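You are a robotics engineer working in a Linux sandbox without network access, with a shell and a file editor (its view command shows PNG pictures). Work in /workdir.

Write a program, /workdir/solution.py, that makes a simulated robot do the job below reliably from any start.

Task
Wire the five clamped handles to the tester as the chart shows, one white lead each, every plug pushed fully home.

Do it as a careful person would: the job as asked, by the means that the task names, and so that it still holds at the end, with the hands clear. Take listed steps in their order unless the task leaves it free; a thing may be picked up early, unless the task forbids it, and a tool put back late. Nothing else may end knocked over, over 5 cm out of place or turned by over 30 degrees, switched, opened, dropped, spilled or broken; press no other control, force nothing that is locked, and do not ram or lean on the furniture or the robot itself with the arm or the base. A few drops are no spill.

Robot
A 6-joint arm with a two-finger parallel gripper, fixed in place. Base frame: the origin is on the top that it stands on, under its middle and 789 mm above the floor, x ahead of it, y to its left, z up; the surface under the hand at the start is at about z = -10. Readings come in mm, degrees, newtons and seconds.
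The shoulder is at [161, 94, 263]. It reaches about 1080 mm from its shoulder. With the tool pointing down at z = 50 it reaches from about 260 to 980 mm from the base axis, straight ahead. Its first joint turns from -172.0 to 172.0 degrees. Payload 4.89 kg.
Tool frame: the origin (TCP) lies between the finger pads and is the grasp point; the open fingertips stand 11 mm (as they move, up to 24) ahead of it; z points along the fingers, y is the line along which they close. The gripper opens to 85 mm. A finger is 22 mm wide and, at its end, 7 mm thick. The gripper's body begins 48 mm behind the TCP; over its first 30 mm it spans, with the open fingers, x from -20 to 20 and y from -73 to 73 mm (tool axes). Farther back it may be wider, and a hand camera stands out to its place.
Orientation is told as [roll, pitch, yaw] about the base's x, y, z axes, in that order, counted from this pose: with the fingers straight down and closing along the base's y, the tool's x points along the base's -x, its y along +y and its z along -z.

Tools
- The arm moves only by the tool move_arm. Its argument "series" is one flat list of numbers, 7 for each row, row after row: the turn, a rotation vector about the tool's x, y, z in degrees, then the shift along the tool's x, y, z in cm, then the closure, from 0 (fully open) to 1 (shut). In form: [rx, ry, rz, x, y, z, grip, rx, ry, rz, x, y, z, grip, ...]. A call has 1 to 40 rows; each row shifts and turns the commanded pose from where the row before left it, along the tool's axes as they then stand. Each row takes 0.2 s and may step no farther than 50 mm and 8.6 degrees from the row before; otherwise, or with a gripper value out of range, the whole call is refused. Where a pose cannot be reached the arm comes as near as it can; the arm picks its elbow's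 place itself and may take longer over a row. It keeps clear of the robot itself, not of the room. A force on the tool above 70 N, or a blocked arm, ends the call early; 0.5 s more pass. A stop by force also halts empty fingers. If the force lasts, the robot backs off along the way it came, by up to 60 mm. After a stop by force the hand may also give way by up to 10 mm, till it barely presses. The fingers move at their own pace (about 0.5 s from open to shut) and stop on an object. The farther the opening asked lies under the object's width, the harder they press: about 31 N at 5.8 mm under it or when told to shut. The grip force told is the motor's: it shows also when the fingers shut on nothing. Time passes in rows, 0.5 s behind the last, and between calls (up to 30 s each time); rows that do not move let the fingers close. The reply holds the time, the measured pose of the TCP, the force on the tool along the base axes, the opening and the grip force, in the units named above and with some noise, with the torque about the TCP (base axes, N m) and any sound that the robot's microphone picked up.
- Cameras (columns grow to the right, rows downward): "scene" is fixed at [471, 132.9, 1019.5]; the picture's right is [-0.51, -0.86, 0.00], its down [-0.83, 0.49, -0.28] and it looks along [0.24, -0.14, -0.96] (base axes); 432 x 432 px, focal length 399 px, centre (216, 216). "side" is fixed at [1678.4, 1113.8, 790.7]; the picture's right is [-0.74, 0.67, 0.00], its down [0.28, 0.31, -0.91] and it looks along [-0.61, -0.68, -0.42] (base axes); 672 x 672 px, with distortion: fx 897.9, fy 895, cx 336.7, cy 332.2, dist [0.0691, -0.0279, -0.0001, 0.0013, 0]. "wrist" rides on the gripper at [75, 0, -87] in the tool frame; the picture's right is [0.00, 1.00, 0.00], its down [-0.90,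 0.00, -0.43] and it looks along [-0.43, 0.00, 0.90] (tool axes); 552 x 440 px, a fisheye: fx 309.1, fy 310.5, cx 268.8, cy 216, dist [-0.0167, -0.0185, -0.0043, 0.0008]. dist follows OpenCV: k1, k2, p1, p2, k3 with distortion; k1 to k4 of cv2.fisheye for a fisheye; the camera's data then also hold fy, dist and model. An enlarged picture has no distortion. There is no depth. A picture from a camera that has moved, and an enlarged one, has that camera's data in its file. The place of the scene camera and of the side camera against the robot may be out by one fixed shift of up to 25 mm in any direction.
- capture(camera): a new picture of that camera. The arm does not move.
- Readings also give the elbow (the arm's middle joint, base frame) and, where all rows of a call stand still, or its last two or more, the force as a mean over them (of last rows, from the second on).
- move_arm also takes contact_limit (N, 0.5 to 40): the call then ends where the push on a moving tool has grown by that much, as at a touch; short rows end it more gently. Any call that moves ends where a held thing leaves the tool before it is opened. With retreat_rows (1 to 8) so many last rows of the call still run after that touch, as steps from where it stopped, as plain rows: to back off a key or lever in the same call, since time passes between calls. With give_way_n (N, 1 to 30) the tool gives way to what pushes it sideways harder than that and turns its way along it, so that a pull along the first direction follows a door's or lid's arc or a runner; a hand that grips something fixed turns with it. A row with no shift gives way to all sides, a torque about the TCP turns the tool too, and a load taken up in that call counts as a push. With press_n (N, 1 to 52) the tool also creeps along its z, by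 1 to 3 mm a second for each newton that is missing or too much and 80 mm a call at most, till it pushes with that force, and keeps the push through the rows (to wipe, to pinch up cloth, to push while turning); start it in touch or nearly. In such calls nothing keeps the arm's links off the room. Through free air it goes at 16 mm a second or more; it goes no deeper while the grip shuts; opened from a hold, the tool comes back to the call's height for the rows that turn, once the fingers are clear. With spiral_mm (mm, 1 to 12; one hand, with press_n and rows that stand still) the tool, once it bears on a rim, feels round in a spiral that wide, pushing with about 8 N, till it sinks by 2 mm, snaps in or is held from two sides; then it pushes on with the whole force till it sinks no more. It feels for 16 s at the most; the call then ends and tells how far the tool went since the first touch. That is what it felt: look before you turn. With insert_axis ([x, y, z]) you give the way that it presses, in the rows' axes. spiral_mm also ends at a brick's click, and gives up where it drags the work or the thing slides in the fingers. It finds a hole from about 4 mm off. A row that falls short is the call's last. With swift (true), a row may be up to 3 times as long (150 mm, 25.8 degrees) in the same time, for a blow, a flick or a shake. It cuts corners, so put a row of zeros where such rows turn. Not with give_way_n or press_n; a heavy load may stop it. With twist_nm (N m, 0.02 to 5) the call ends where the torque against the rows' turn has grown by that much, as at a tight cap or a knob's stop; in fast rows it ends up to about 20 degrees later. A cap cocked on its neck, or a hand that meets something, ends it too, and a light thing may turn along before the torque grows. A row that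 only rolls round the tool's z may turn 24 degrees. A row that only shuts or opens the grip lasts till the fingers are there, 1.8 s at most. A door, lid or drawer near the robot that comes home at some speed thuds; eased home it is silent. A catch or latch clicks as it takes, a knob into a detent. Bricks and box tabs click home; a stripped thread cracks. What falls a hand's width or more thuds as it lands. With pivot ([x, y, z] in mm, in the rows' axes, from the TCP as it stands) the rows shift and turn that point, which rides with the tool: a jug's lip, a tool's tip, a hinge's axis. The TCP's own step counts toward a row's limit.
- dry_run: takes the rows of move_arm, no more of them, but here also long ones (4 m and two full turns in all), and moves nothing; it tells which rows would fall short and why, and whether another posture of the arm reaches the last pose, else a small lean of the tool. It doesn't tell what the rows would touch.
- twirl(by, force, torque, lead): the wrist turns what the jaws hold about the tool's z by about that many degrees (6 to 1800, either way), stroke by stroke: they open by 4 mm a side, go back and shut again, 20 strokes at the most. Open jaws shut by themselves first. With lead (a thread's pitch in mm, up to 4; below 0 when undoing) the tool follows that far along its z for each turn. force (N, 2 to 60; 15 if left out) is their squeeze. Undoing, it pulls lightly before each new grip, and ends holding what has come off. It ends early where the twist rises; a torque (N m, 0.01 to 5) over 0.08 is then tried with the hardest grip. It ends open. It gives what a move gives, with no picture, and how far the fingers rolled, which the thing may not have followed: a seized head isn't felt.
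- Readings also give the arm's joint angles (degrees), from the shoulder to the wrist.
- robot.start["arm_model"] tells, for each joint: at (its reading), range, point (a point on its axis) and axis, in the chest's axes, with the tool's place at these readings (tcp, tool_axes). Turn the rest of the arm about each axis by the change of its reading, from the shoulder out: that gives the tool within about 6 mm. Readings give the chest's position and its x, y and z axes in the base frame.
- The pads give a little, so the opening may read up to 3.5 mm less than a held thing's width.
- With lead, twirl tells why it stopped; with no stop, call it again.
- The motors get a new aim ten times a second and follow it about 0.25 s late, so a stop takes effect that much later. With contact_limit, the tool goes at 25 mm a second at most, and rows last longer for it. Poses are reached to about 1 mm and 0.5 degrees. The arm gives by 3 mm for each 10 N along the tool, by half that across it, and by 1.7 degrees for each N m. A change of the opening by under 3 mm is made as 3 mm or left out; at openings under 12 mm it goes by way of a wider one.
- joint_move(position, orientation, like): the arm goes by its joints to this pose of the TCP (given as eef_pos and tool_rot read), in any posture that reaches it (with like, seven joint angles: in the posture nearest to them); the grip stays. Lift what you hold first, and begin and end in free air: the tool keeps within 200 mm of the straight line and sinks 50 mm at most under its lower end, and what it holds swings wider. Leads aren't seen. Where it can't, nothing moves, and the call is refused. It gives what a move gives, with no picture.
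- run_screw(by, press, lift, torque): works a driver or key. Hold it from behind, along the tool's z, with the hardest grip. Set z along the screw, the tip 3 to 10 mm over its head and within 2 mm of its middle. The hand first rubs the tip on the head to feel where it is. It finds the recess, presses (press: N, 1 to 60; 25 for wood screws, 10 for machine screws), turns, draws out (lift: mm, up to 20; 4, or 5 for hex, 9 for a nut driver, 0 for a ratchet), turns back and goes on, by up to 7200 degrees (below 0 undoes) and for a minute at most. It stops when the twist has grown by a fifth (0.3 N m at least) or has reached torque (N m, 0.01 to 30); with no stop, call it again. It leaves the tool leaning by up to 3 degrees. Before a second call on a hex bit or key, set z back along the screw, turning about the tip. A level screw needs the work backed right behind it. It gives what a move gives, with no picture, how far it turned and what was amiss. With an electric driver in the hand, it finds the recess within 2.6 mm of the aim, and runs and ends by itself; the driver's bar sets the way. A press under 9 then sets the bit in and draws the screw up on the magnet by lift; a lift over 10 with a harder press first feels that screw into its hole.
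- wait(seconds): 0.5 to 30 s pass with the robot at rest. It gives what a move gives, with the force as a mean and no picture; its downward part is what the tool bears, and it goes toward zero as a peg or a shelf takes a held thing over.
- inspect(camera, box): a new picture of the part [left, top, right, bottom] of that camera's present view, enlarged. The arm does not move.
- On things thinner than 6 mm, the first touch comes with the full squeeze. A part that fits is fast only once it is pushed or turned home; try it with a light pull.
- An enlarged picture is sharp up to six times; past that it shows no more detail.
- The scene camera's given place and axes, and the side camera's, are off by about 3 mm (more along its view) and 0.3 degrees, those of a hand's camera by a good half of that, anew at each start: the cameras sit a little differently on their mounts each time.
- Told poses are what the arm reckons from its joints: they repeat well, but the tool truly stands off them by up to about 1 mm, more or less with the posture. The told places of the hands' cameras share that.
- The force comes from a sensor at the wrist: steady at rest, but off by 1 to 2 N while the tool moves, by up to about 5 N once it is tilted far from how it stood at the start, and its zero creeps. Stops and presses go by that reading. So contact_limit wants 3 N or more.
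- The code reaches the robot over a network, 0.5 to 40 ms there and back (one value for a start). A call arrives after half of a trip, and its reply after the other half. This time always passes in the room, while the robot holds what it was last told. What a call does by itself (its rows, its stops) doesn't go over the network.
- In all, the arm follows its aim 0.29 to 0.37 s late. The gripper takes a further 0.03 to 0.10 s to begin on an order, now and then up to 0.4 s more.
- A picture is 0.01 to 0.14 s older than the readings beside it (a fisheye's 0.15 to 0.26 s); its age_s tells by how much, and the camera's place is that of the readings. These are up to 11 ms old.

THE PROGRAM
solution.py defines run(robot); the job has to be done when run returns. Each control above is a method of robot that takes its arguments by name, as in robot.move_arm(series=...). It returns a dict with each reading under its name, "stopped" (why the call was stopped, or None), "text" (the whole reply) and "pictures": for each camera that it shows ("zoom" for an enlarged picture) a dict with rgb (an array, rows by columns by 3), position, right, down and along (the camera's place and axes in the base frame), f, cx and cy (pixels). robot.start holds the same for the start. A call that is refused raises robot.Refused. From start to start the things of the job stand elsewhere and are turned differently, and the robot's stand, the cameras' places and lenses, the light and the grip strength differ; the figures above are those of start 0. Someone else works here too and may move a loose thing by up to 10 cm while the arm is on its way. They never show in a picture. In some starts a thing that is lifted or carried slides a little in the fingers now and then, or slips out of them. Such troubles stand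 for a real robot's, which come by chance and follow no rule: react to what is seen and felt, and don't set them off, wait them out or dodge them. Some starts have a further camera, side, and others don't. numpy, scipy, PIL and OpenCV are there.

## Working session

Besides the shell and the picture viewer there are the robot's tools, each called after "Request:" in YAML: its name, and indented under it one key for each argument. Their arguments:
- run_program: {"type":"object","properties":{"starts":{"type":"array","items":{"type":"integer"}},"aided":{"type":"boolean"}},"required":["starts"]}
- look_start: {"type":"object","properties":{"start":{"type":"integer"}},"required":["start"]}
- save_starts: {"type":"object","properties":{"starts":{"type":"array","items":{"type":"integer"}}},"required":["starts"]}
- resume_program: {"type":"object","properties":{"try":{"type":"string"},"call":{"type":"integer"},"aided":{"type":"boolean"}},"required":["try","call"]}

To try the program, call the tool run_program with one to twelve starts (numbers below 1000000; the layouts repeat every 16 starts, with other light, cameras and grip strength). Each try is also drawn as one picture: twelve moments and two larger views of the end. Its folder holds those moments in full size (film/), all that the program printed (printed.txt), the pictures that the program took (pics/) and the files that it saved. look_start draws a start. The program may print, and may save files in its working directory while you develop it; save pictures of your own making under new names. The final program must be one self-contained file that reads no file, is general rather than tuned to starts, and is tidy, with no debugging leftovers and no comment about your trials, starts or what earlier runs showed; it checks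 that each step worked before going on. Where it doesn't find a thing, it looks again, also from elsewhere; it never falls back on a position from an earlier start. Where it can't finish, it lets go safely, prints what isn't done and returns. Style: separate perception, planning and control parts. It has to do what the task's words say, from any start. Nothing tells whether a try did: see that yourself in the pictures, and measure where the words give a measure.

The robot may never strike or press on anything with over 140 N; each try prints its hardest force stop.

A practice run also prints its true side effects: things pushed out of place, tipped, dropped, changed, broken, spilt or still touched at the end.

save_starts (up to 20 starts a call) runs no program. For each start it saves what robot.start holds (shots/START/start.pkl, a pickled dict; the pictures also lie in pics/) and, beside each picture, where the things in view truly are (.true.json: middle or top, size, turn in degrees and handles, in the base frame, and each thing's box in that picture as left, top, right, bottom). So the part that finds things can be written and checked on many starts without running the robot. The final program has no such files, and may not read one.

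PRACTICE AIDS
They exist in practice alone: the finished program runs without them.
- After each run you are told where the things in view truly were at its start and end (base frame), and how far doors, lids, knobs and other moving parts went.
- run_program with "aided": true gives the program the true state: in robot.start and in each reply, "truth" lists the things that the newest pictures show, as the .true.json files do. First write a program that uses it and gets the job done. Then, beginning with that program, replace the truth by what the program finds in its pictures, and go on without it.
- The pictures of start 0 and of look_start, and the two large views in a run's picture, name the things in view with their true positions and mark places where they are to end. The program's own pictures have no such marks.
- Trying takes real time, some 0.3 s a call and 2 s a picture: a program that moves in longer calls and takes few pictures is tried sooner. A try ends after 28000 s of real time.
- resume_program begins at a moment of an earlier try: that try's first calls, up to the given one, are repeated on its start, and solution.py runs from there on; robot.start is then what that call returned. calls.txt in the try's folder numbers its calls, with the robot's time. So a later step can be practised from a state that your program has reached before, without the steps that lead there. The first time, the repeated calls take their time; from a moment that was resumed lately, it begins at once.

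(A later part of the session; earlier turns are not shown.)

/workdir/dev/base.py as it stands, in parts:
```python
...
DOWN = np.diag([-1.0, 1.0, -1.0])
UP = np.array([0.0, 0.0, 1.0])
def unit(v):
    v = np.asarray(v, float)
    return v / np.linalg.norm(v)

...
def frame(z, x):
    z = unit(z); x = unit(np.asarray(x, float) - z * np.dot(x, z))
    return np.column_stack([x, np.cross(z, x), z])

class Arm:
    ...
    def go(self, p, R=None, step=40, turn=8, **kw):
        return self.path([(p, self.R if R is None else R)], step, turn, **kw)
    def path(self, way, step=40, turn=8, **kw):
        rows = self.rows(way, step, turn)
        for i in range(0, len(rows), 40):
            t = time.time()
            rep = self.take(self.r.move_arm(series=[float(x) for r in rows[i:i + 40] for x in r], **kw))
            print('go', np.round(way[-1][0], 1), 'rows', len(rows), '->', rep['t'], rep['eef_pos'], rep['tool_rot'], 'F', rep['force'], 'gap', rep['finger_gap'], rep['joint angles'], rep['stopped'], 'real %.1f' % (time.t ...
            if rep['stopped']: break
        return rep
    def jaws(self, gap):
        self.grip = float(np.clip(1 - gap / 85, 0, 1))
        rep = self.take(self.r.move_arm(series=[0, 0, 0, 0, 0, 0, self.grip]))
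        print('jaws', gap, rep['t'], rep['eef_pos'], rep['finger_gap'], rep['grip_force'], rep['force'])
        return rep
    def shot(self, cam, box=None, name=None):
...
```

Request:
run_program:
  starts: [0]
  aided: true

```text
start 0: the program ran to its end; ended at 8 s after 13 calls; force stops 0; side effects: none; picture: runs/002_start0/film.png
truly, at the start (base frame, mm): white lead middle [1054.0, 20.0, -7.0]; white plug middle [1013.0, 133.0, -3.0], turned -155.0 degrees; white plug middle [1017.0, 99.0, -3.0], turned -171.0 degrees; white lead middle [1014.0, -43.0, -7.0]; white plug middle [1001.0, 72.0, -3.0], turned -170.0 degrees; white plug middle [922.0, 7.0, -3.0], turned -111.0 degrees; white lead middle [919.0, 2.0, -5.0]; white plug middle [908.0, 120.0, -3.0], turned -150.0 degrees; white plug middle [836.0, 71.0, -3.0], turned -169.0 degrees; white lead middle [442.0, -88.0, -7.0]; white plug middle [467.0, 5.0, -3.0], turned -149.0 degrees; white plug middle [409.0, 10.0, -3.0], turned -174.0 degrees; white lead middle [339.0, 11.0, -6.0]; white plug middle [452.0, 50.0, -3.0], turned 120.0 degrees; white plug middle [393.0, 83.0, -3.0], turned 136.0 degrees; finished handle number eleven minus button middle [236.0, -380.0, 24.0], slid to -0.0 (shut 0.0, open 1.0)
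truly, at the end (base frame, mm): white lead middle [1054.0, 20.0, -7.0]; white plug middle [1013.0, 133.0, -3.0], turned -155.0 degrees; white plug middle [1017.0, 99.0, -3.0], turned -171.0 degrees; white lead middle [1014.0, -43.0, -7.0]; white plug middle [1001.0, 72.0, -3.0], turned -170.0 degrees; white plug middle [922.0, 7.0, -3.0], turned -111.0 degrees; white lead middle [919.0, 2.0, -5.0]; white plug middle [908.0, 120.0, -3.0], turned -150.0 degrees; white plug middle [836.0, 71.0, -3.0], turned -169.0 degrees; white lead middle [442.0, -88.0, -7.0]; white plug middle [467.0, 5.0, -3.0], turned -149.0 degrees; white plug middle [409.0, 10.0, -3.0], turned -174.0 degrees; white lead middle [339.0, 11.0, -6.0]; white plug middle [452.0, 50.0, -3.0], turned 120.0 degrees; white plug middle [393.0, 83.0, -3.0], turned 136.0 degrees
truly, parts that move: finished handle number eleven minus button slides from 0 (shut) to 1 (open) mm: -0 at the start, -0 to -0 on the way, -0 at the end; finished handle number eleven plus button slides from 0 (shut) to 1 (open) mm: -0 at the start, -0 to -0 on the way, -0 at the end
0, 'tilt': 90, 'foot_top_z': [-9.0, 3.0]}, {'name': 'finished handle number eleven plus button', 'centre': [228.0, -369.0, 26.0], 'handles': [[228.0, -369.0, 26.0]], 'moves': 'slides', 'axis': [-0.02, 0.03, -1.0], 'now': -0.0, 'shut_open': [0.0, 1.0]}]}
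shot s01_scene (432, 432, 3) real 0.4 None
{'position': array([ 471. ,  132.9, 1019.5]), 'right': array([-0.5071, -0.8619,  0.    ]), 'down': array([-0.8277,  0.487 , -0.2787]), 'along': array([ 0.2402, -0.1413, -0.9604]), 'f': 2392.0, 'cx': 636.0, 'cy': 456.0, 'age_s': 0.038, 'tcp': array([ 463.4, -239.8,  380.2]), 'R': array([[-0.99999848, -0.00174533,  0.        ],
       [-0.00174533,  0.99999848,  0.        ],
       [ 0.        ,  0.        , -1.        ]])}
go [650   0 380] rows 8 -> 3.5 [651.4, -0.5, 379.6] [0.0, 0.1, 0.1] F [-0.3, -0.3, -0.1] gap 85.3 [-13.1, 12.0, 0.0, 86.3, 98.2, 90.0, -13.2] None real 1.4
go [680   0 230] rows 4 -> 4.9 [679.9, 0.1, 230.0] [0.0, 0.1, 0.1] F [-0.1, 0.1, -0.4] gap 85.3 [-12.5, 22.1, 0.0, 96.0, 117.9, 90.0, -12.5] None real 0.8
shot s02_wrist (440, 552, 3) real 1.1 None
shot s03_wrist (552, 552, 3) real 0.9 None
{'position': array([6.044e+02, 6.000e-01, 3.177e+02]), 'right': array([-7.0e-04,  1.0e+00,  1.6e-03]), 'down': array([ 0.9035, -0.    ,  0.4284]), 'along': array([ 0.4284,  0.0018, -0.9035]), 'f': 444.8, 'cx': 272.8, 'cy': 437.7, 'age_s': 0.205, 'tcp': array([6.799e+02, 1.000e-01, 2.300e+02]), 'R': array([[-9.99996954e-01, -1.74532837e-03, -1.74532571e-03],
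       [-1.74532571e-03,  9.99998477e-01, -3.04617110e-06],
       [ 1.74532837e-03, -2.11758237e-22, -9.99998477e-01]])}
go [850  71 230] rows 5 -> 6.6 [850.0, 71.4, 230.2] [0.0, 0.2, 0.1] F [0.1, 0.0, -0.2] gap 85.3 [-4.6, 45.2, 0.0, 58.1, 103.1, 90.1, -4.6] None real 1.0
go [850  71  80] rows 4 -> 8.1 [851.2, 70.4, 80.8] [0.2, -0.4, 0.1] F [-0.2, -0.1, -0.2] gap 85.3 [-4.7, 53.3, 0.0, 66.4, 120.1, 89.7, -4.8] None real 1.1
shot s04_wrist (440, 552, 3) real 1.1 None
shot s05_wrist (552, 552, 3) real 0.8 None
{'position': array([775.1,  70.7, 168. ]), 'right': array([-6.e-04,  1.e+00,  5.e-03]), 'down': array([ 0.9001, -0.0016,  0.4359]), 'along': array([ 0.4359,  0.0048, -0.9   ]), 'f': 1654.0, 'cx': 268.8, 'cy': 419.9, 'age_s': 0.212, 'tcp': array([851.2,  70.4,  80.8]), 'R': array([[-0.99997411, -0.00176969,  0.00697511],
       [-0.00174529,  0.99999234,  0.00350283],
       [-0.00698126,  0.00349057, -0.99996954]])}
shot s06_side (672, 672, 3) real 2.3 None
shot s07_side (672, 672, 3) real 1.0 None
```

```bash
cd /workdir; ls runs/ runs/002_start0 runs/002_start0/*/; cut -c1-700 runs/002_start0/printed.txt | head -30; cat runs/002_start0/calls.txt | cut -c1-200
```

```text
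runs/:
002_start0

runs/002_start0:
calls.txt
film
film.png
pics
printed.txt
s00_scene.pkl
s01_scene.pkl
s02_wrist.pkl
s03_wrist.pkl
s04_wrist.pkl
s05_wrist.pkl
s06_side.pkl
s07_side.pkl
solution.py

runs/002_start0/film/:
00_0s.png
01_0s.png
02_0s.png
03_7s.png
04_7s.png
05_7s.png
06_7s.png
07_7s.png
08_7s.png
09_8s.png
10_8s.png
11_8s.png

runs/002_start0/pics/:
000_scene.json
000_scene.png
000_side.json
000_side.png
000_wrist.json
000_wrist.png
002_zoom.json
002_zoom.png
003_zoom.json
003_zoom.png
006_wrist.json
006_wrist.png
007_zoom.json
007_zoom.png
011_wrist.json
011_wrist.png
012_zoom.json
012_zoom.png
013_side.json
013_side.png
014_zoom.json
014_zoom.png
['Refused', 'start']
[{'name': 'white lead', 'centre': [1054.0, 20.0, -7.0], 'corners': [[1022.0, 116.0, -3.0], [1022.0, 116.0, -3.0], [1075.0, -49.0, -7.0], [1100.0, -34.0, -7.0]], 'top_z': -3.0}, {'name': 'white plug', 'centre': [1013.0, 133.0, -3.0], 'size': [12.0, 12.0, 42.0], 'yaw': -155.0, 'tilt': 90, 'foot_top_z': [-9.0, 3.0]}, {'name': 'white plug', 'centre': [1017.0, 99.0, -3.0], 'size': [12.0, 12.0, 42.0], 'yaw': -171.0, 'tilt': 90, 'foot_top_z': [-9.0, 3.0]}, {'name': 'white lead', 'centre': [1014.0, -43.0, -7.0], 'corners': [[1004.0, 53.0, -3.0], [940.0, 1.0, -3.0], [1035.0, -116.0, -7.0], [1057.0, -96.0, -7.0]], 'top_z': -3.0}, {'name': 'white plug', 'centre': [1001.0, 72.0, -3.0], 'size': [12.0, 12
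go [ 464 -240  380] rows 2 -> 1.1 [463.4, -239.8, 380.2] [0.0, 0.0, 0.1] F [0.3, 0.0, -0.9] gap 85.3 [-47.3, -5.0, 0.0, 104.4, 99.4, 90.0, -47.4] None real 0.7
dict_keys(['stopped', 'text', 't', 'eef_pos', 'tool_rot', 'force', 'moment', 'finger_gap', 'grip_force', 'joint angles', 'elbow', "joints allow a turn about the tool's z of", 'chest position', 'chest axes', 'truth', 'pictures']) t: 1.1
eef_pos: [463.4, -239.8, 380.2]
tool_rot: [0.0, 0.0, 0.1]
force: [0.3, 0.0, -0.9]
moment: [0.03, 0.02, -0.01]
finger_gap: 85.3
grip_force: 0.2
joint angles: [-47.3, -5.0, 0.0, 104.4, 99.4, 90.0, -47.4]
elbow: [39.9, 32.0, 686.0]
joints allow a turn about the tool's z of: [220.0, -120.0]
chest position: [-0.0, -0.1, 263.0]
chest axes: [[1.0, 0.0, 0.0], [0.0, 1.0, 0.0], [0.0, 0.0, 1.0]] dict_keys([])
shot s00_scene (432, 432, 3) real 0.7 None
{'position': array([ 471. ,  132.9, 1019.5]), 'right': array([-0.5071, -0.8619,  0.    ]), 'down': array([-0.8277,  0.487 , -0.2787]), 'along': array([ 0.2402, -0.1413, -0.9604]), 'f': 1148.1, 'cx': 132.5, 'cy': 218.9, 'age_s': 0.028, 'tcp': array([ 463.4, -239.8,  380.2]), 'R': array([[-0.99999848, -0.00174533,  0.        ],
       [-0.00174533,  0.99999848,  0.        ],
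       [ 0.        ,  0.        , -1.        ]]), 'truth': [{'name': 'white lead', 'centre': [1054.0, 20.0, -7.0], 'corners': [[1022.0, 116.0, -3.0], [1022.0, 116.0, -3.0], [1075.0, -49.0, -7.0], [1100.0, -34.0, -7.0]], 'top_z': -3.0}, {'name': 'white plug', 'centre': [1013.0, 133.0, -3.0], 'size': [12.0, 12.0, 42.0], 'yaw': -155.0, 'tilt': 90, 'foot_top_z': [-9.0, 3.0]}, {'name': 'white plug', 'centre': [1017.0, 99.0, -3.0], 'size': [12.0, 12.0, 42.0], 'yaw': -171.0, 'tilt': 90, 'foot_top_z': [-9.0, 3.0]}, {'name': 'white lead', 'centre': [1014.0, -43.0, -7.0], 'corners': [[1004.0, 53.0, -3.0], [940.0, 1.0, -3.0], [1035.0, -116.0, -7.0], [1057.0, -96.0, -7.0]], 'top_z': -3.0}, {'name': 'whi
shot s01_scene (432, 432, 3) real 0.4 None
{'position': array([ 471. ,  132.9, 1019.5]), 'right': array([-0.5071, -0.8619,  0.    ]), 'down': array([-0.8277,  0.487 , -0.2787]), 'along': array([ 0.2402, -0.1413, -0.9604]), 'f': 2392.0, 'cx': 636.0, 'cy': 456.0, 'age_s': 0.038, 'tcp': array([ 463.4, -239.8,  380.2]), 'R': array([[-0.99999848, -0.00174533,  0.        ],
       [-0.00174533,  0.99999848,  0.        ],
       [ 0.        ,  0.        , -1.        ]])}
go [650   0 380] rows 8 -> 3.5 [651.4, -0.5, 379.6] [0.0, 0.1, 0.1] F [-0.3, -0.3, -0.1] gap 85.3 [-13.1, 12.0, 0.0, 86.3, 98.2, 90.0, -13.2] None real 1.4
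go [680   0 230] rows 4 -> 4.9 [679.9, 0.1, 230.0] [0.0, 0.1, 0.1] F [-0.1, 0.1, -0.4] gap 85.3 [-12.5, 22.1, 0.0, 96.0, 117.9, 90.0, -12.5] None real 0.8
shot s02_wrist (440, 552, 3) real 1.1 None
shot s03_wrist (552, 552, 3) real 0.9 None
{'position': array([6.044e+02, 6.000e-01, 3.177e+02]), 'right': array([-7.0e-04,  1.0e+00,  1.6e-03]), 'down': array([ 0.9035, -0.    ,  0.4284]), 'along': array([ 0.4284,  0.0018, -0.9035]), 'f': 444.8, 'cx': 272.8, 'cy': 437.7, 'age_s': 0.205, 'tcp': array([6.799e+02, 1.000e-01, 2.300e+02]), 'R': array([[-9.99996954e-01, -1.74532837e-03, -1.74532571e-03],
       [-1.74532571e-03,  9.99998477e-01, -3.04617110e-06],
       [ 1.74532837e-03, -2.11758237e-22, -9.99998477e-01]])}
1 1.1 s move_arm
2 1.1 s inspect
3 1.1 s inspect
4 3.5 s move_arm
5 4.9 s move_arm
6 5.0 s capture
7 5.0 s inspect
8 6.6 s move_arm
9 8.1 s move_arm
10 8.1 s capture
11 8.1 s inspect
12 8.1 s capture
13 8.2 s inspect
```

View /workdir/runs/002_start0/film.png

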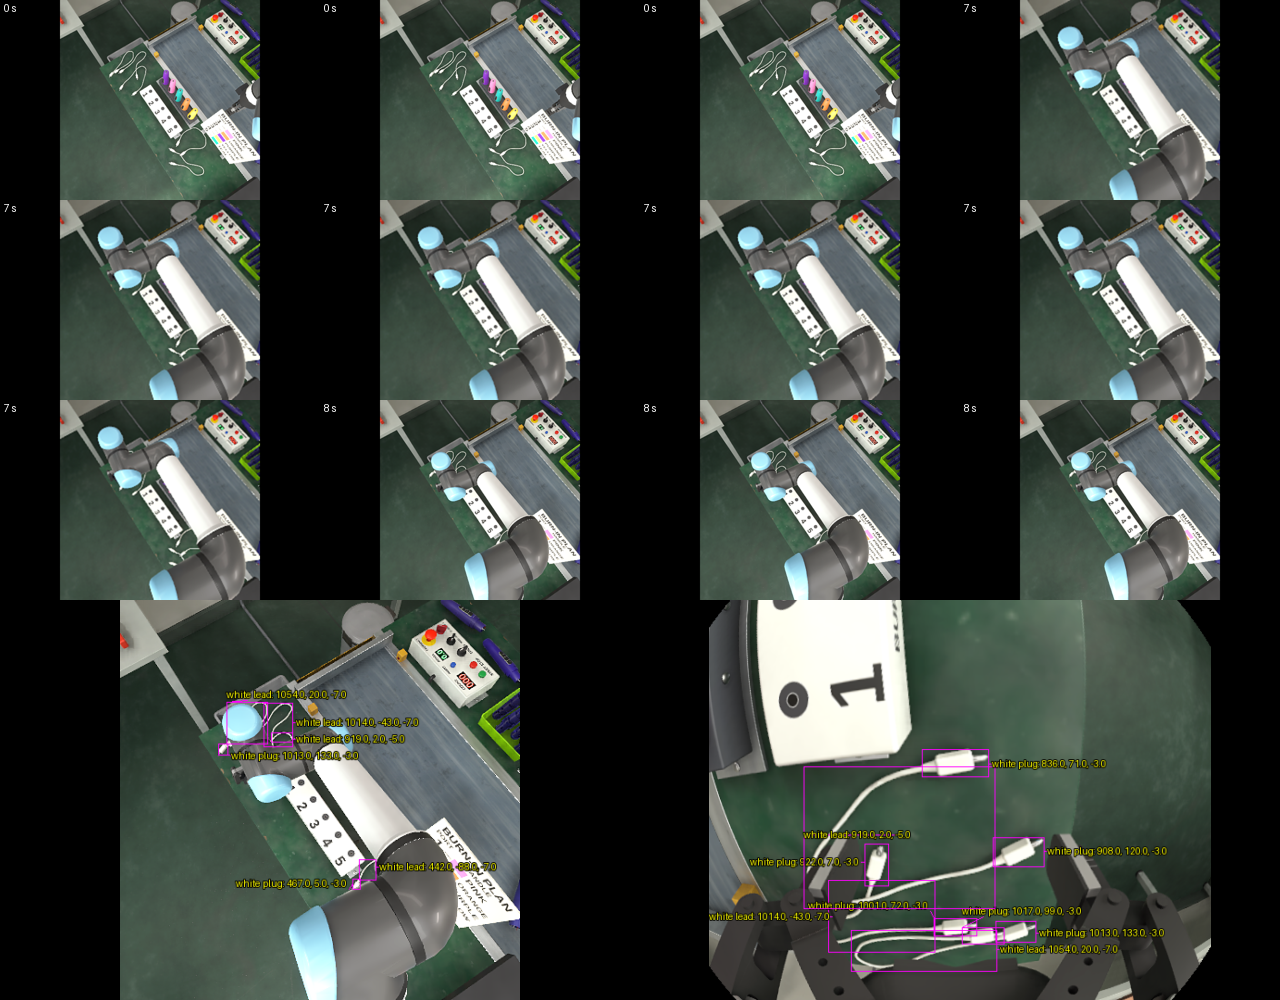

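```bash
cd /workdir; cat > dev/m.py <<'EOF'
#!/usr/bin/env python3
"""montage: m.py out cols size files..."""
import sys,cv2,numpy as np,pickle,os
out,cols,size=sys.argv[1],int(sys.argv[2]),int(sys.argv[3])
ims=[]
for f in sys.argv[4:]:
    im=pickle.load(open(f,'rb'))['rgb'][:,:,::-1].copy() if f.endswith('.pkl') else cv2.imread(f)
    s=size/max(im.shape[:2]); im=cv2.resize(im,None,fx=s,fy=s,interpolation=cv2.INTER_AREA if s<1 else cv2.INTER_CUBIC)
    cv2.putText(im,os.path.basename(f)[:-4],(3,14),0,0.45,(0,255,255),1)
    ims.append(im)
H=max(i.shape[0] for i in ims); W=max(i.shape[1] for i in ims)
ims=[np.pad(i,((0,H-i.shape[0]),(0,W-i.shape[1]),(0,0))) for i in ims]
while len(ims)%cols: ims.append(np.zeros_like(ims[0]))
cv2.imwrite(out,np.vstack([np.hstack(ims[i:i+cols]) for i in range(0,len(ims),cols)]))
EOF
chmod +x dev/m.py; dev/m.py v/a.png 3 520 runs/002_start0/s0{0,1,2,3,5,7}*.pkl
```

```text
(no output)
```

View /workdir/v/a.png

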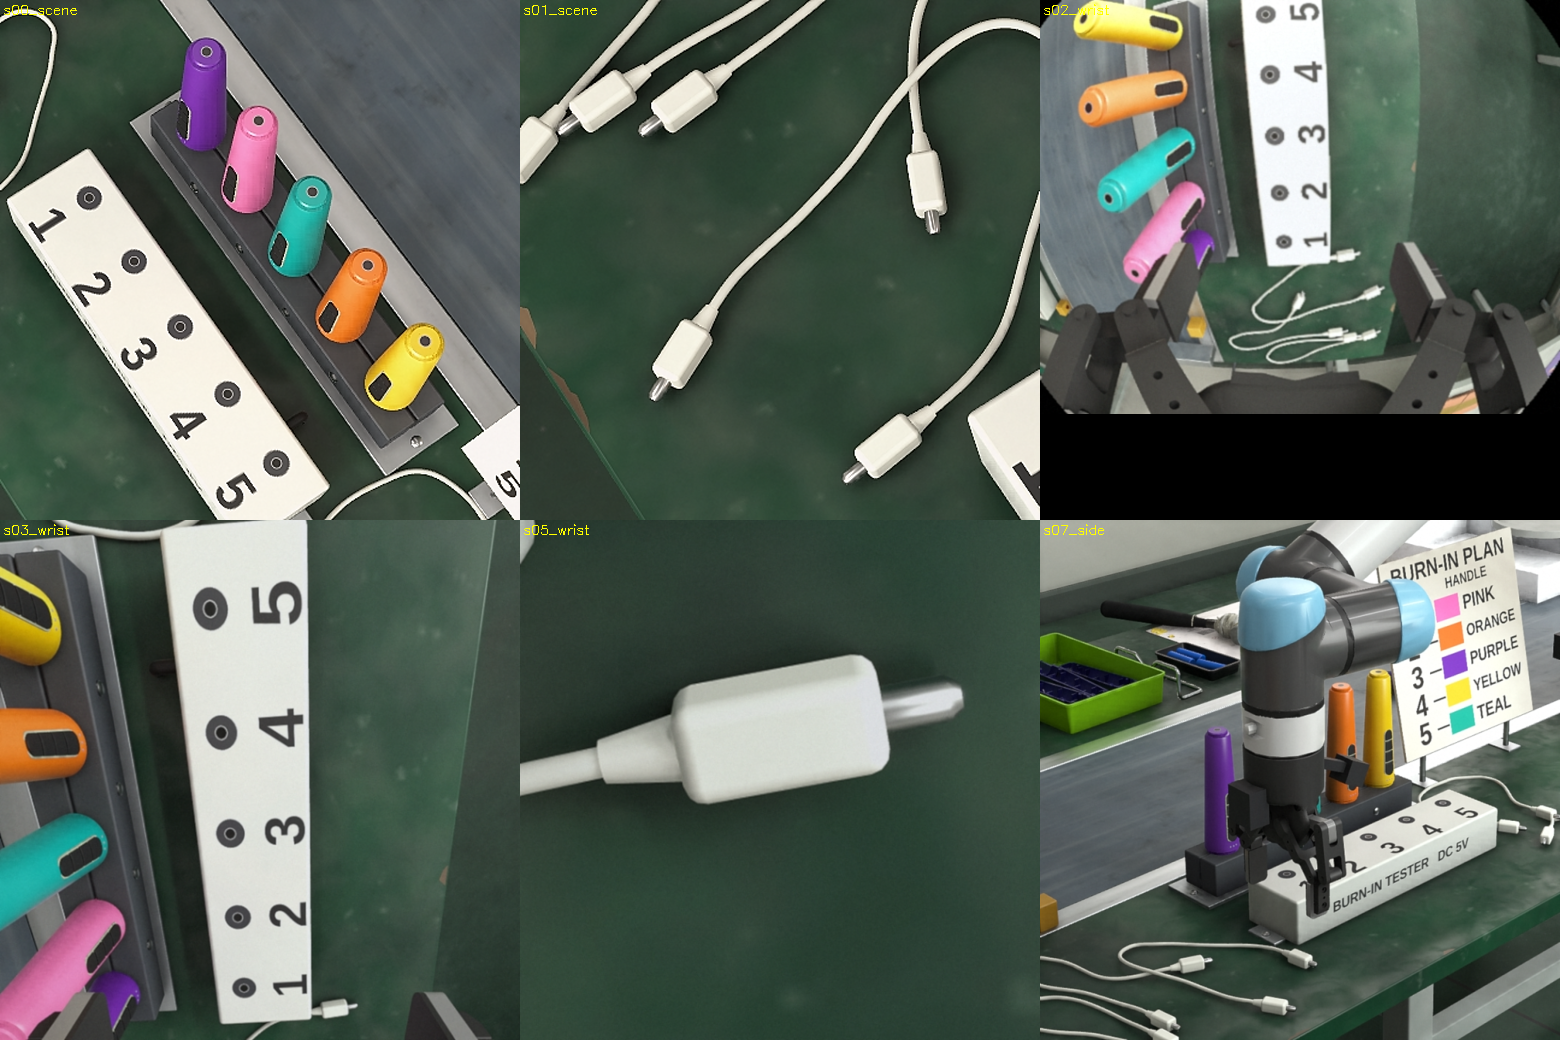

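```bash
cd /workdir; cat > dev/geo.py <<'EOF'
import pickle,numpy as np,cv2
def load(f): return pickle.load(open(f,'rb'))
def ray(p,u,v):
    if p.get('model')=='radial':
        K=np.array([[p['f'],0,p['cx']],[0,p['fy'],p['cy']],[0,0,1.]])
        x,y=cv2.undistortPoints(np.array([[[u,v]]],float),K,np.array(p['dist'],float)).ravel()
    else: x,y=(u-p['cx'])/p['f'],(v-p['cy'])/p['f']
    d=np.array(p['along'])+np.array(p['right'])*x+np.array(p['down'])*y
    return np.array(p['position']),d/np.linalg.norm(d)
def tri(rs):
    A=sum(np.eye(3)-np.outer(d,d) for o,d in rs); b=sum((np.eye(3)-np.outer(d,d))@o for o,d in rs)
    X=np.linalg.solve(A,b); return X.round(1),[round(float(np.linalg.norm(np.cross(X-o,d))),1) for o,d in rs]
def onz(r,z): o,d=r; return (o+d*(z-o[2])/d[2]).round(1)
EOF
cat > /tmp/a.py <<'EOF'
import sys; sys.path.insert(0,'/workdir/dev')
from geo import *
R='runs/002_start0/'
a,b,c,e=[load(R+n+'.pkl') for n in('s00_scene','s03_wrist','s07_side','s05_wrist')]
A=lambda u,v: ray(a,u*432/520,v*432/520)
B=lambda u,v: ray(b,u*552/520,(v-520)*552/520)
C=lambda u,v: ray(c,(u-1040)*672/520,(v-520)*672/520)
E=lambda u,v: ray(e,(u-520)*552/520,(v-520)*552/520)
print('p1',tri([A(89,198),B(244,988),C(1287,874)]))
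print('p3',tri([A(180,327),B(230,833),C(1368,837)]))
print('p5',tri([A(276,463),B(210,608),C(1443,803)]))
print('purple',tri([A(206,51),C(1217,731)]))
print('orange',tri([A(368,265),C(1341,686)]))
print('yellow',tri([A(425,341),C(1378,673)]))
print('tester corners',tri([A(90,150),B(220,1022)]),tri([A(8,201),B(311,1022),C(1297,914)]),tri([A(329,487),C(1447,790)]),onz(C(1497,814),30))
print('clamp', tri([A(152,112),C(1214,866)]))
print('plug',[onz(E(*q),-3) for q in[(600,761),(680,746),(882,711),(963,696)]])
s=load('shots/0/start.pkl')['pictures']
S=lambda u,v: ray(s['scene'],u,v); D=lambda u,v: ray(s['side'],u,v)
print('chart',tri([S(350,236),D(344,207)]),tri([S(303,270),D(361,325)]),tri([S(365,353),D(436,298)]))
print('table',onz(S(86,149),-9),onz(S(285,430),-9),onz(S(185,90),-9),'rail',onz(S(225,150),5),onz(S(400,390),5))
print('pedestal',[onz(D(*q),z) for z in (30,60) for q in [(447,251),(594,285),(645,254)]],tri([S(421,383),D(447,251)]))
EOF
python3 /tmp/a.py
```

```text
p1 (array([ 7.87e+02, -3.00e-01,  3.54e+01]), [8.1, 8.9, 1.6])
p3 (array([665.9,  -8.5,  34.7]), [8.3, 8.6, 1.1])
p5 (array([544.8, -15.9,  35.6]), [8.0, 8.9, 1.4])
purple (array([796.5, -95.1, 169. ]), [0.9, 0.9])
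orange (array([ 615.5, -107.2,  169.2]), [0.6, 0.6])
yellow (array([ 555.5, -111.5,  168.4]), [0.8, 0.8])
tester corners (array([826.1, -22. ,  25.6]), [8.6, 8.6]) (array([822.3,  55.2,  26. ]), [5.8, 9.1, 3.6]) (array([515.7, -33.6,  35.9]), [2.4, 2.4]) [511.1  38.6  30. ]
clamp (array([826.3, -69.7,  31.5]), [0.9, 0.9])
plug [array([837.9,  51.5,  -3. ]), array([836.1,  60.8,  -3. ]), array([831.9,  84.1,  -3. ]), array([830.1,  93.3,  -3. ])]
chart (array([ 493.7, -182.9,  265.3]), [1.3, 1.3]) (array([ 489.6, -132.5,   18.9]), [1.7, 1.7]) (array([ 245.8, -148.2,    9.2]), [2.7, 2.7])
table [1084.2  198.1   -9. ] [200.6 106.   -9. ] [1109.1 -136.1   -9. ] rail [ 876.9 -134.9    5. ] [ 138.1 -173.3    5. ]
pedestal [array([  29.7, -305.7,   30. ]), array([-42.3,  75.7,  30. ]), array([-315.3,   39.8,   30. ]), array([  94.7, -249.7,   60. ]), array([ 25.6, 116.7,  60. ]), array([-236.7,   82.1,   60. ])] (array([ 154. , -197.2,   87.6]), [1.1, 1.1])
```

```bash
cd /workdir; cat >> dev/base.py <<'EOF'

def proj(pic, P):
    d = np.asarray(P, float) - np.asarray(pic['position'])
    x, y, z = d @ np.asarray(pic['right']), d @ np.asarray(pic['down']), d @ np.asarray(pic['along'])
    if pic.get('model') == 'fisheye':
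        r = np.hypot(x, y); th = np.arctan2(r, z); k = pic['dist']
        s = th * (1 + k[0]*th**2 + k[1]*th**4 + k[2]*th**6 + k[3]*th**8) / np.maximum(r, 1e-9)
        return np.array([pic['cx'] + pic['f']*x*s, pic['cy'] + pic['fy']*y*s])
    return np.array([pic['cx'] + pic['f']*x/z, pic['cy'] + pic['f']*y/z])

def zoom(a, cam, P, half, name=None):
    if not hasattr(a, 'cams'): a.cams = {}
    if cam not in a.cams: a.cams[cam] = a.r.capture(camera=cam)['pictures'][cam]
    pic = a.cams[cam]; H, W = pic['rgb'].shape[:2]
    u, v = proj(pic, P)
    u = np.clip(u, half, W - half); v = np.clip(v, half, H - half)
    return a.shot(cam, [u-half, v-half, u+half, v+half], name)

def plugs(pic):
    return [(t['centre'], t['yaw'], t.get('tilt')) for t in pic['truth'] if t['name'] == 'white plug']

def graspR(d, tilt):
    d = unit(d); t = np.radians(tilt)
    return frame(-UP*np.cos(t) + d*np.sin(t), d)
EOF
cat > dev/e2.py <<'EOF'
def run(robot):
    a = Arm(robot)
    a.go([464, -240, 380]); a.go([650, 0, 380])
    a.go([700, -50, 300], DOWN); a.shot('wrist', [100, 0, 440, 300])
    a.go([620, 0, 300], DOWN); a.shot('wrist', [100, 0, 440, 300])
    R = graspR([0,-1,0], 0)
    a.go([660, -60, 300], R); a.shot('wrist', [100, 0, 440, 300])
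    a.go([400, 60, 330], R); a.shot('wrist')
    a.go([400, 100, 250], graspR([0,-1,0], 30)); a.shot('wrist')
    a.go([600, 100, 250], R)
    d = np.array([np.cos(np.radians(101)), np.sin(np.radians(101)), 0])
    R = graspR(d, 0)
    a.go([836, 71, 250], DOWN)
    a.go([836, 71, 100], R)
    a.jaws(26)
    a.go([836, 71, 25], R)
    a.go([836, 71, 5], R, step=2, contact_limit=4)
    a.go(a.p + [0, 0, 1.5], R)
    zoom(a, 'side', a.p, 56)
    a.jaws(0)
    zoom(a, 'side', a.p + [0,0,100], 100)
    a.shot('wrist')
    a.shot('wrist', [220, 220, 320, 320])
    for z in (120, 250, 420):
        a.go([836, 71, z], R, step=20)
        print(plugs(zoom(a, 'side', [836, 71, 200], 170)))
    a.go([800, 100, 420], DOWN, step=20)
    a.go([800, 100, 340], DOWN, step=20)
    print(plugs(zoom(a, 'side', [750, 71, 200], 170)))
    a.go([650, 100, 180], DOWN, step=20)
    print(plugs(zoom(a, 'side', [700, 71, 100], 170)))
    a.go([550, 100, 20], graspR([0,-1,0],0), step=20)
    a.jaws(30)
    a.go([550, 100, 200])
    print(plugs(zoom(a, 'side', [700, 71, 100], 170)))
EOF
cat dev/base.py dev/e2.py > solution.py
```

```text
(no output)
```

Request:
run_program:
  starts: [0]
  aided: true

```text
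start 0: the program ran to its end; ended at 46 s after 40 calls; force stops 0; side effects: none; picture: runs/003_start0/film.png
truly, at the start (base frame, mm): white lead middle [1054.0, 20.0, -7.0]; white plug middle [1013.0, 133.0, -3.0], turned -155.0 degrees; white plug middle [1017.0, 99.0, -3.0], turned -171.0 degrees; white lead middle [1014.0, -43.0, -7.0]; white plug middle [1001.0, 72.0, -3.0], turned -170.0 degrees; white plug middle [922.0, 7.0, -3.0], turned -111.0 degrees; white lead middle [919.0, 2.0, -5.0]; white plug middle [908.0, 120.0, -3.0], turned -150.0 degrees; white plug middle [836.0, 71.0, -3.0], turned -169.0 degrees; white lead middle [442.0, -88.0, -7.0]; white plug middle [467.0, 5.0, -3.0], turned -149.0 degrees; white plug middle [409.0, 10.0, -3.0], turned -174.0 degrees; white lead middle [339.0, 11.0, -6.0]; white plug middle [452.0, 50.0, -3.0], turned 120.0 degrees; white plug middle [393.0, 83.0, -3.0], turned 136.0 degrees; finished handle number eleven minus button middle [236.0, -380.0, 24.0], slid to -0.0 (shut 0.0, open 1.0)
truly, at the end (base frame, mm): white lead middle [1054.0, 20.0, -7.0]; white plug middle [1013.0, 133.0, -3.0], turned -155.0 degrees; white plug middle [1017.0, 99.0, -3.0], turned -171.0 degrees; white lead middle [1014.0, -43.0, -7.0]; white plug middle [1001.0, 72.0, -3.0], turned -170.0 degrees; white plug middle [922.0, 8.0, -3.0], turned -111.0 degrees; white lead middle [685.0, 93.0, -6.0]; white plug middle [850.0, 112.0, -3.0], turned 112.0 degrees; white plug middle [547.0, 100.0, -1.0], turned -32.0 degrees; white lead middle [442.0, -88.0, -7.0]; white plug middle [467.0, 5.0, -3.0], turned -149.0 degrees; white plug middle [409.0, 10.0, -3.0], turned -174.0 degrees; white lead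 middle [339.0, 11.0, -6.0]; white plug middle [452.0, 50.0, -3.0], turned 120.0 degrees; white plug middle [393.0, 83.0, -3.0], turned 136.0 degrees
truly, parts that move: finished handle number eleven minus button slides from 0 (shut) to 1 (open) mm: -0 at the start, -0 to -0 on the way, -0 at the end; finished handle number eleven plus button slides from 0 (shut) to 1 (open) mm: -0 at the start, -0 to -0 on the way, -0 at the end
] F [0.0, -0.4, -0.9] gap 12.0 [-4.7, 41.6, 0.0, 36.5, 78.3, 90.0, 74.5] None real 4.8
shot s11_side (672, 672, 3) real 0.8 None
[([1013.0, 133.0, -3.0], -155.0, 90), ([1017.0, 99.0, -3.0], -171.0, 90), ([1001.0, 72.0, -3.0], -170.0, 90), ([922.0, 8.0, -3.0], -111.0, 90), ([895.0, 91.0, 69.0], 37.0, 20), ([835.0, 70.0, 402.0], -169.0, 90), ([467.0, 5.0, -3.0], -149.0, 90), ([409.0, 10.0, -3.0], -174.0, 92), ([452.0, 50.0, -3.0], 120.0, 88), ([393.0, 83.0, -3.0], 136.0, 90)]
go [800 100 420] rows 10 -> 35.9 [799.5, 100.3, 420.2] [0.2, 0.0, 0.0] F [0.3, -0.2, -0.4] gap 12.0 [-2.7, 35.3, 0.0, 46.9, 82.2, 89.8, -2.7] None real 5.4
go [800 100 340] rows 5 -> 37.5 [800.2, 99.9, 339.8] [0.0, -0.3, -0.1] F [-0.2, 0.0, 0.0] gap 12.0 [-2.6, 34.8, 0.0, 59.6, 94.7, 90.0, -2.6] None real 3.6
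shot s12_side (672, 672, 3) real 0.8 None
[([1013.0, 133.0, -3.0], -155.0, 90), ([1017.0, 99.0, -3.0], -171.0, 90), ([1001.0, 72.0, -3.0], -170.0, 90), ([922.0, 8.0, -3.0], -111.0, 90), ([863.0, 120.0, 11.0], 108.0, 20), ([800.0, 100.0, 322.0], -90.0, 90), ([467.0, 5.0, -3.0], -149.0, 90), ([409.0, 10.0, -3.0], -174.0, 92), ([452.0, 50.0, -3.0], 120.0, 88), ([393.0, 83.0, -3.0], 136.0, 90)]
go [650 100 180] rows 11 -> 40.4 [649.4, 98.9, 180.4] [-0.1, 0.1, 0.3] F [0.3, -0.2, 0.5] gap 12.0 [-3.4, 23.1, 0.0, 103.1, 126.0, 90.1, -3.7] None real 5.8
shot s13_side (672, 672, 3) real 0.7 None
[([1013.0, 133.0, -3.0], -155.0, 90), ([1017.0, 99.0, -3.0], -171.0, 90), ([1001.0, 72.0, -3.0], -170.0, 90), ([922.0, 8.0, -3.0], -111.0, 90), ([854.0, 106.0, 3.0], 129.0, 66), ([649.0, 98.0, 162.0], -90.0, 90), ([467.0, 5.0, -3.0], -149.0, 90), ([409.0, 10.0, -3.0], -174.0, 92), ([452.0, 50.0, -3.0], 120.0, 88), ([393.0, 83.0, -3.0], 136.0, 90)]
go [550 100  20] rows 12 -> 43.5 [549.8, 100.4, 19.7] [0.2, 0.1, 89.7] F [0.0, -0.1, 0.0] gap 12.0 [-3.9, 32.3, 0.0, 124.3, 156.4, 90.1, -93.6] None real 6.9
jaws 30 44.5 [549.7, 100.5, 19.5] 30.0 0.0 [0.2, -0.2, 0.2]
go [550 100 200] rows 5 -> 46.1 [549.5, 99.5, 200.2] [0.1, 0.1, 89.7] F [0.0, 0.3, -0.5] gap 30.0 [-4.0, 9.7, 0.0, 117.9, 127.5, 90.1, -93.7] None real 2.1
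shot s14_side (672, 672, 3) real 0.7 None
[([1013.0, 133.0, -3.0], -155.0, 90), ([1017.0, 99.0, -3.0], -171.0, 90), ([1001.0, 72.0, -3.0], -170.0, 90), ([922.0, 8.0, -3.0], -111.0, 90), ([850.0, 112.0, -3.0], 112.0, 90), ([547.0, 100.0, -1.0], -32.0, 87), ([467.0, 5.0, -3.0], -149.0, 90), ([409.0, 10.0, -3.0], -174.0, 92), ([452.0, 50.0, -3.0], 120.0, 88), ([393.0, 83.0, -3.0], 136.0, 90)]
```

```bash
cd /workdir; grep -E '^(go|jaws)' runs/003_start0/printed.txt | sed -n 9,20p; dev/m.py v/a.png 4 480 runs/003_start0/s0{3,4,5,6,7,8,9}*.pkl runs/003_start0/s1*.pkl
```

```text
go [836  71 250] rows 12 -> 17.7 [835.6, 72.2, 250.1] [0.0, -0.1, 0.1] F [-0.3, 0.0, -0.2] gap 85.3 [-4.6, 42.0, 0.0, 60.8, 102.9, 89.9, -4.7] None real 1.9
go [836  71 100] rows 10 -> 20.4 [835.7, 71.6, 99.7] [0.0, -0.3, -78.7] F [-0.1, 0.3, 0.2] gap 85.3 [-4.6, 50.2, 0.0, 69.3, 119.6, 90.3, 74.2] None real 1.7
jaws 26 21.6 [835.9, 71.3, 100.5] 26.5 0.0 [0.1, 0.1, 0.2]
go [836  71  25] rows 2 -> 22.7 [836.0, 71.3, 24.6] [0.0, 0.4, -79.2] F [-0.2, 0.1, 0.1] gap 26.5 [-4.8, 56.1, 0.0, 70.3, 126.3, 89.6, 74.5] None real 0.7
go [836  71   5] rows 10 -> 24.8 [836.3, 71.3, 13.8] [0.0, 0.4, -79.2] F [-0.1, -0.2, 0.6] gap 26.5 [-4.8, 57.1, 0.0, 70.3, 127.2, 89.6, 74.5] stopped in row 8: the force on the tool changed by as much as was asked; the commanded pose now lies on the row's line, as far along as the tool got real 1.3
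go [836.3  71.3  15.3] rows 1 -> 25.6 [836.2, 71.1, 14.8] [0.0, -0.3, -78.7] F [-0.2, 0.0, -0.3] gap 26.5 [-4.6, 57.0, 0.0, 70.4, 127.5, 90.3, 74.2] None real 0.7
jaws 0 26.7 [836.2, 71.1, 15.0] 12.0 30.8 [0.0, 0.2, -0.2]
go [836  71 120] rows 6 -> 28.6 [836.2, 71.2, 120.5] [-0.2, -0.1, -79.2] F [-0.3, 0.3, -0.3] gap 12.0 [-4.6, 48.9, 0.0, 68.4, 117.1, 90.1, 74.5] None real 3.9
go [836  71 250] rows 7 -> 30.7 [835.5, 71.5, 250.0] [-0.1, 0.0, -78.7] F [0.4, -0.1, -0.8] gap 12.0 [-4.6, 42.1, 0.0, 60.6, 102.6, 90.1, 74.1] None real 4.3
go [836  71 420] rows 9 -> 33.2 [835.1, 69.9, 419.8] [0.1, -0.1, -79.2] F [0.0, -0.4, -0.9] gap 12.0 [-4.7, 41.6, 0.0, 36.5, 78.3, 90.0, 74.5] None real 4.8
go [800 100 420] rows 10 -> 35.9 [799.5, 100.3, 420.2] [0.2, 0.0, 0.0] F [0.3, -0.2, -0.4] gap 12.0 [-2.7, 35.3, 0.0, 46.9, 82.2, 89.8, -2.7] None real 5.4
go [800 100 340] rows 5 -> 37.5 [800.2, 99.9, 339.8] [0.0, -0.3, -0.1] F [-0.2, 0.0, 0.0] gap 12.0 [-2.6, 34.8, 0.0, 59.6, 94.7, 90.0, -2.6] None real 3.6
```

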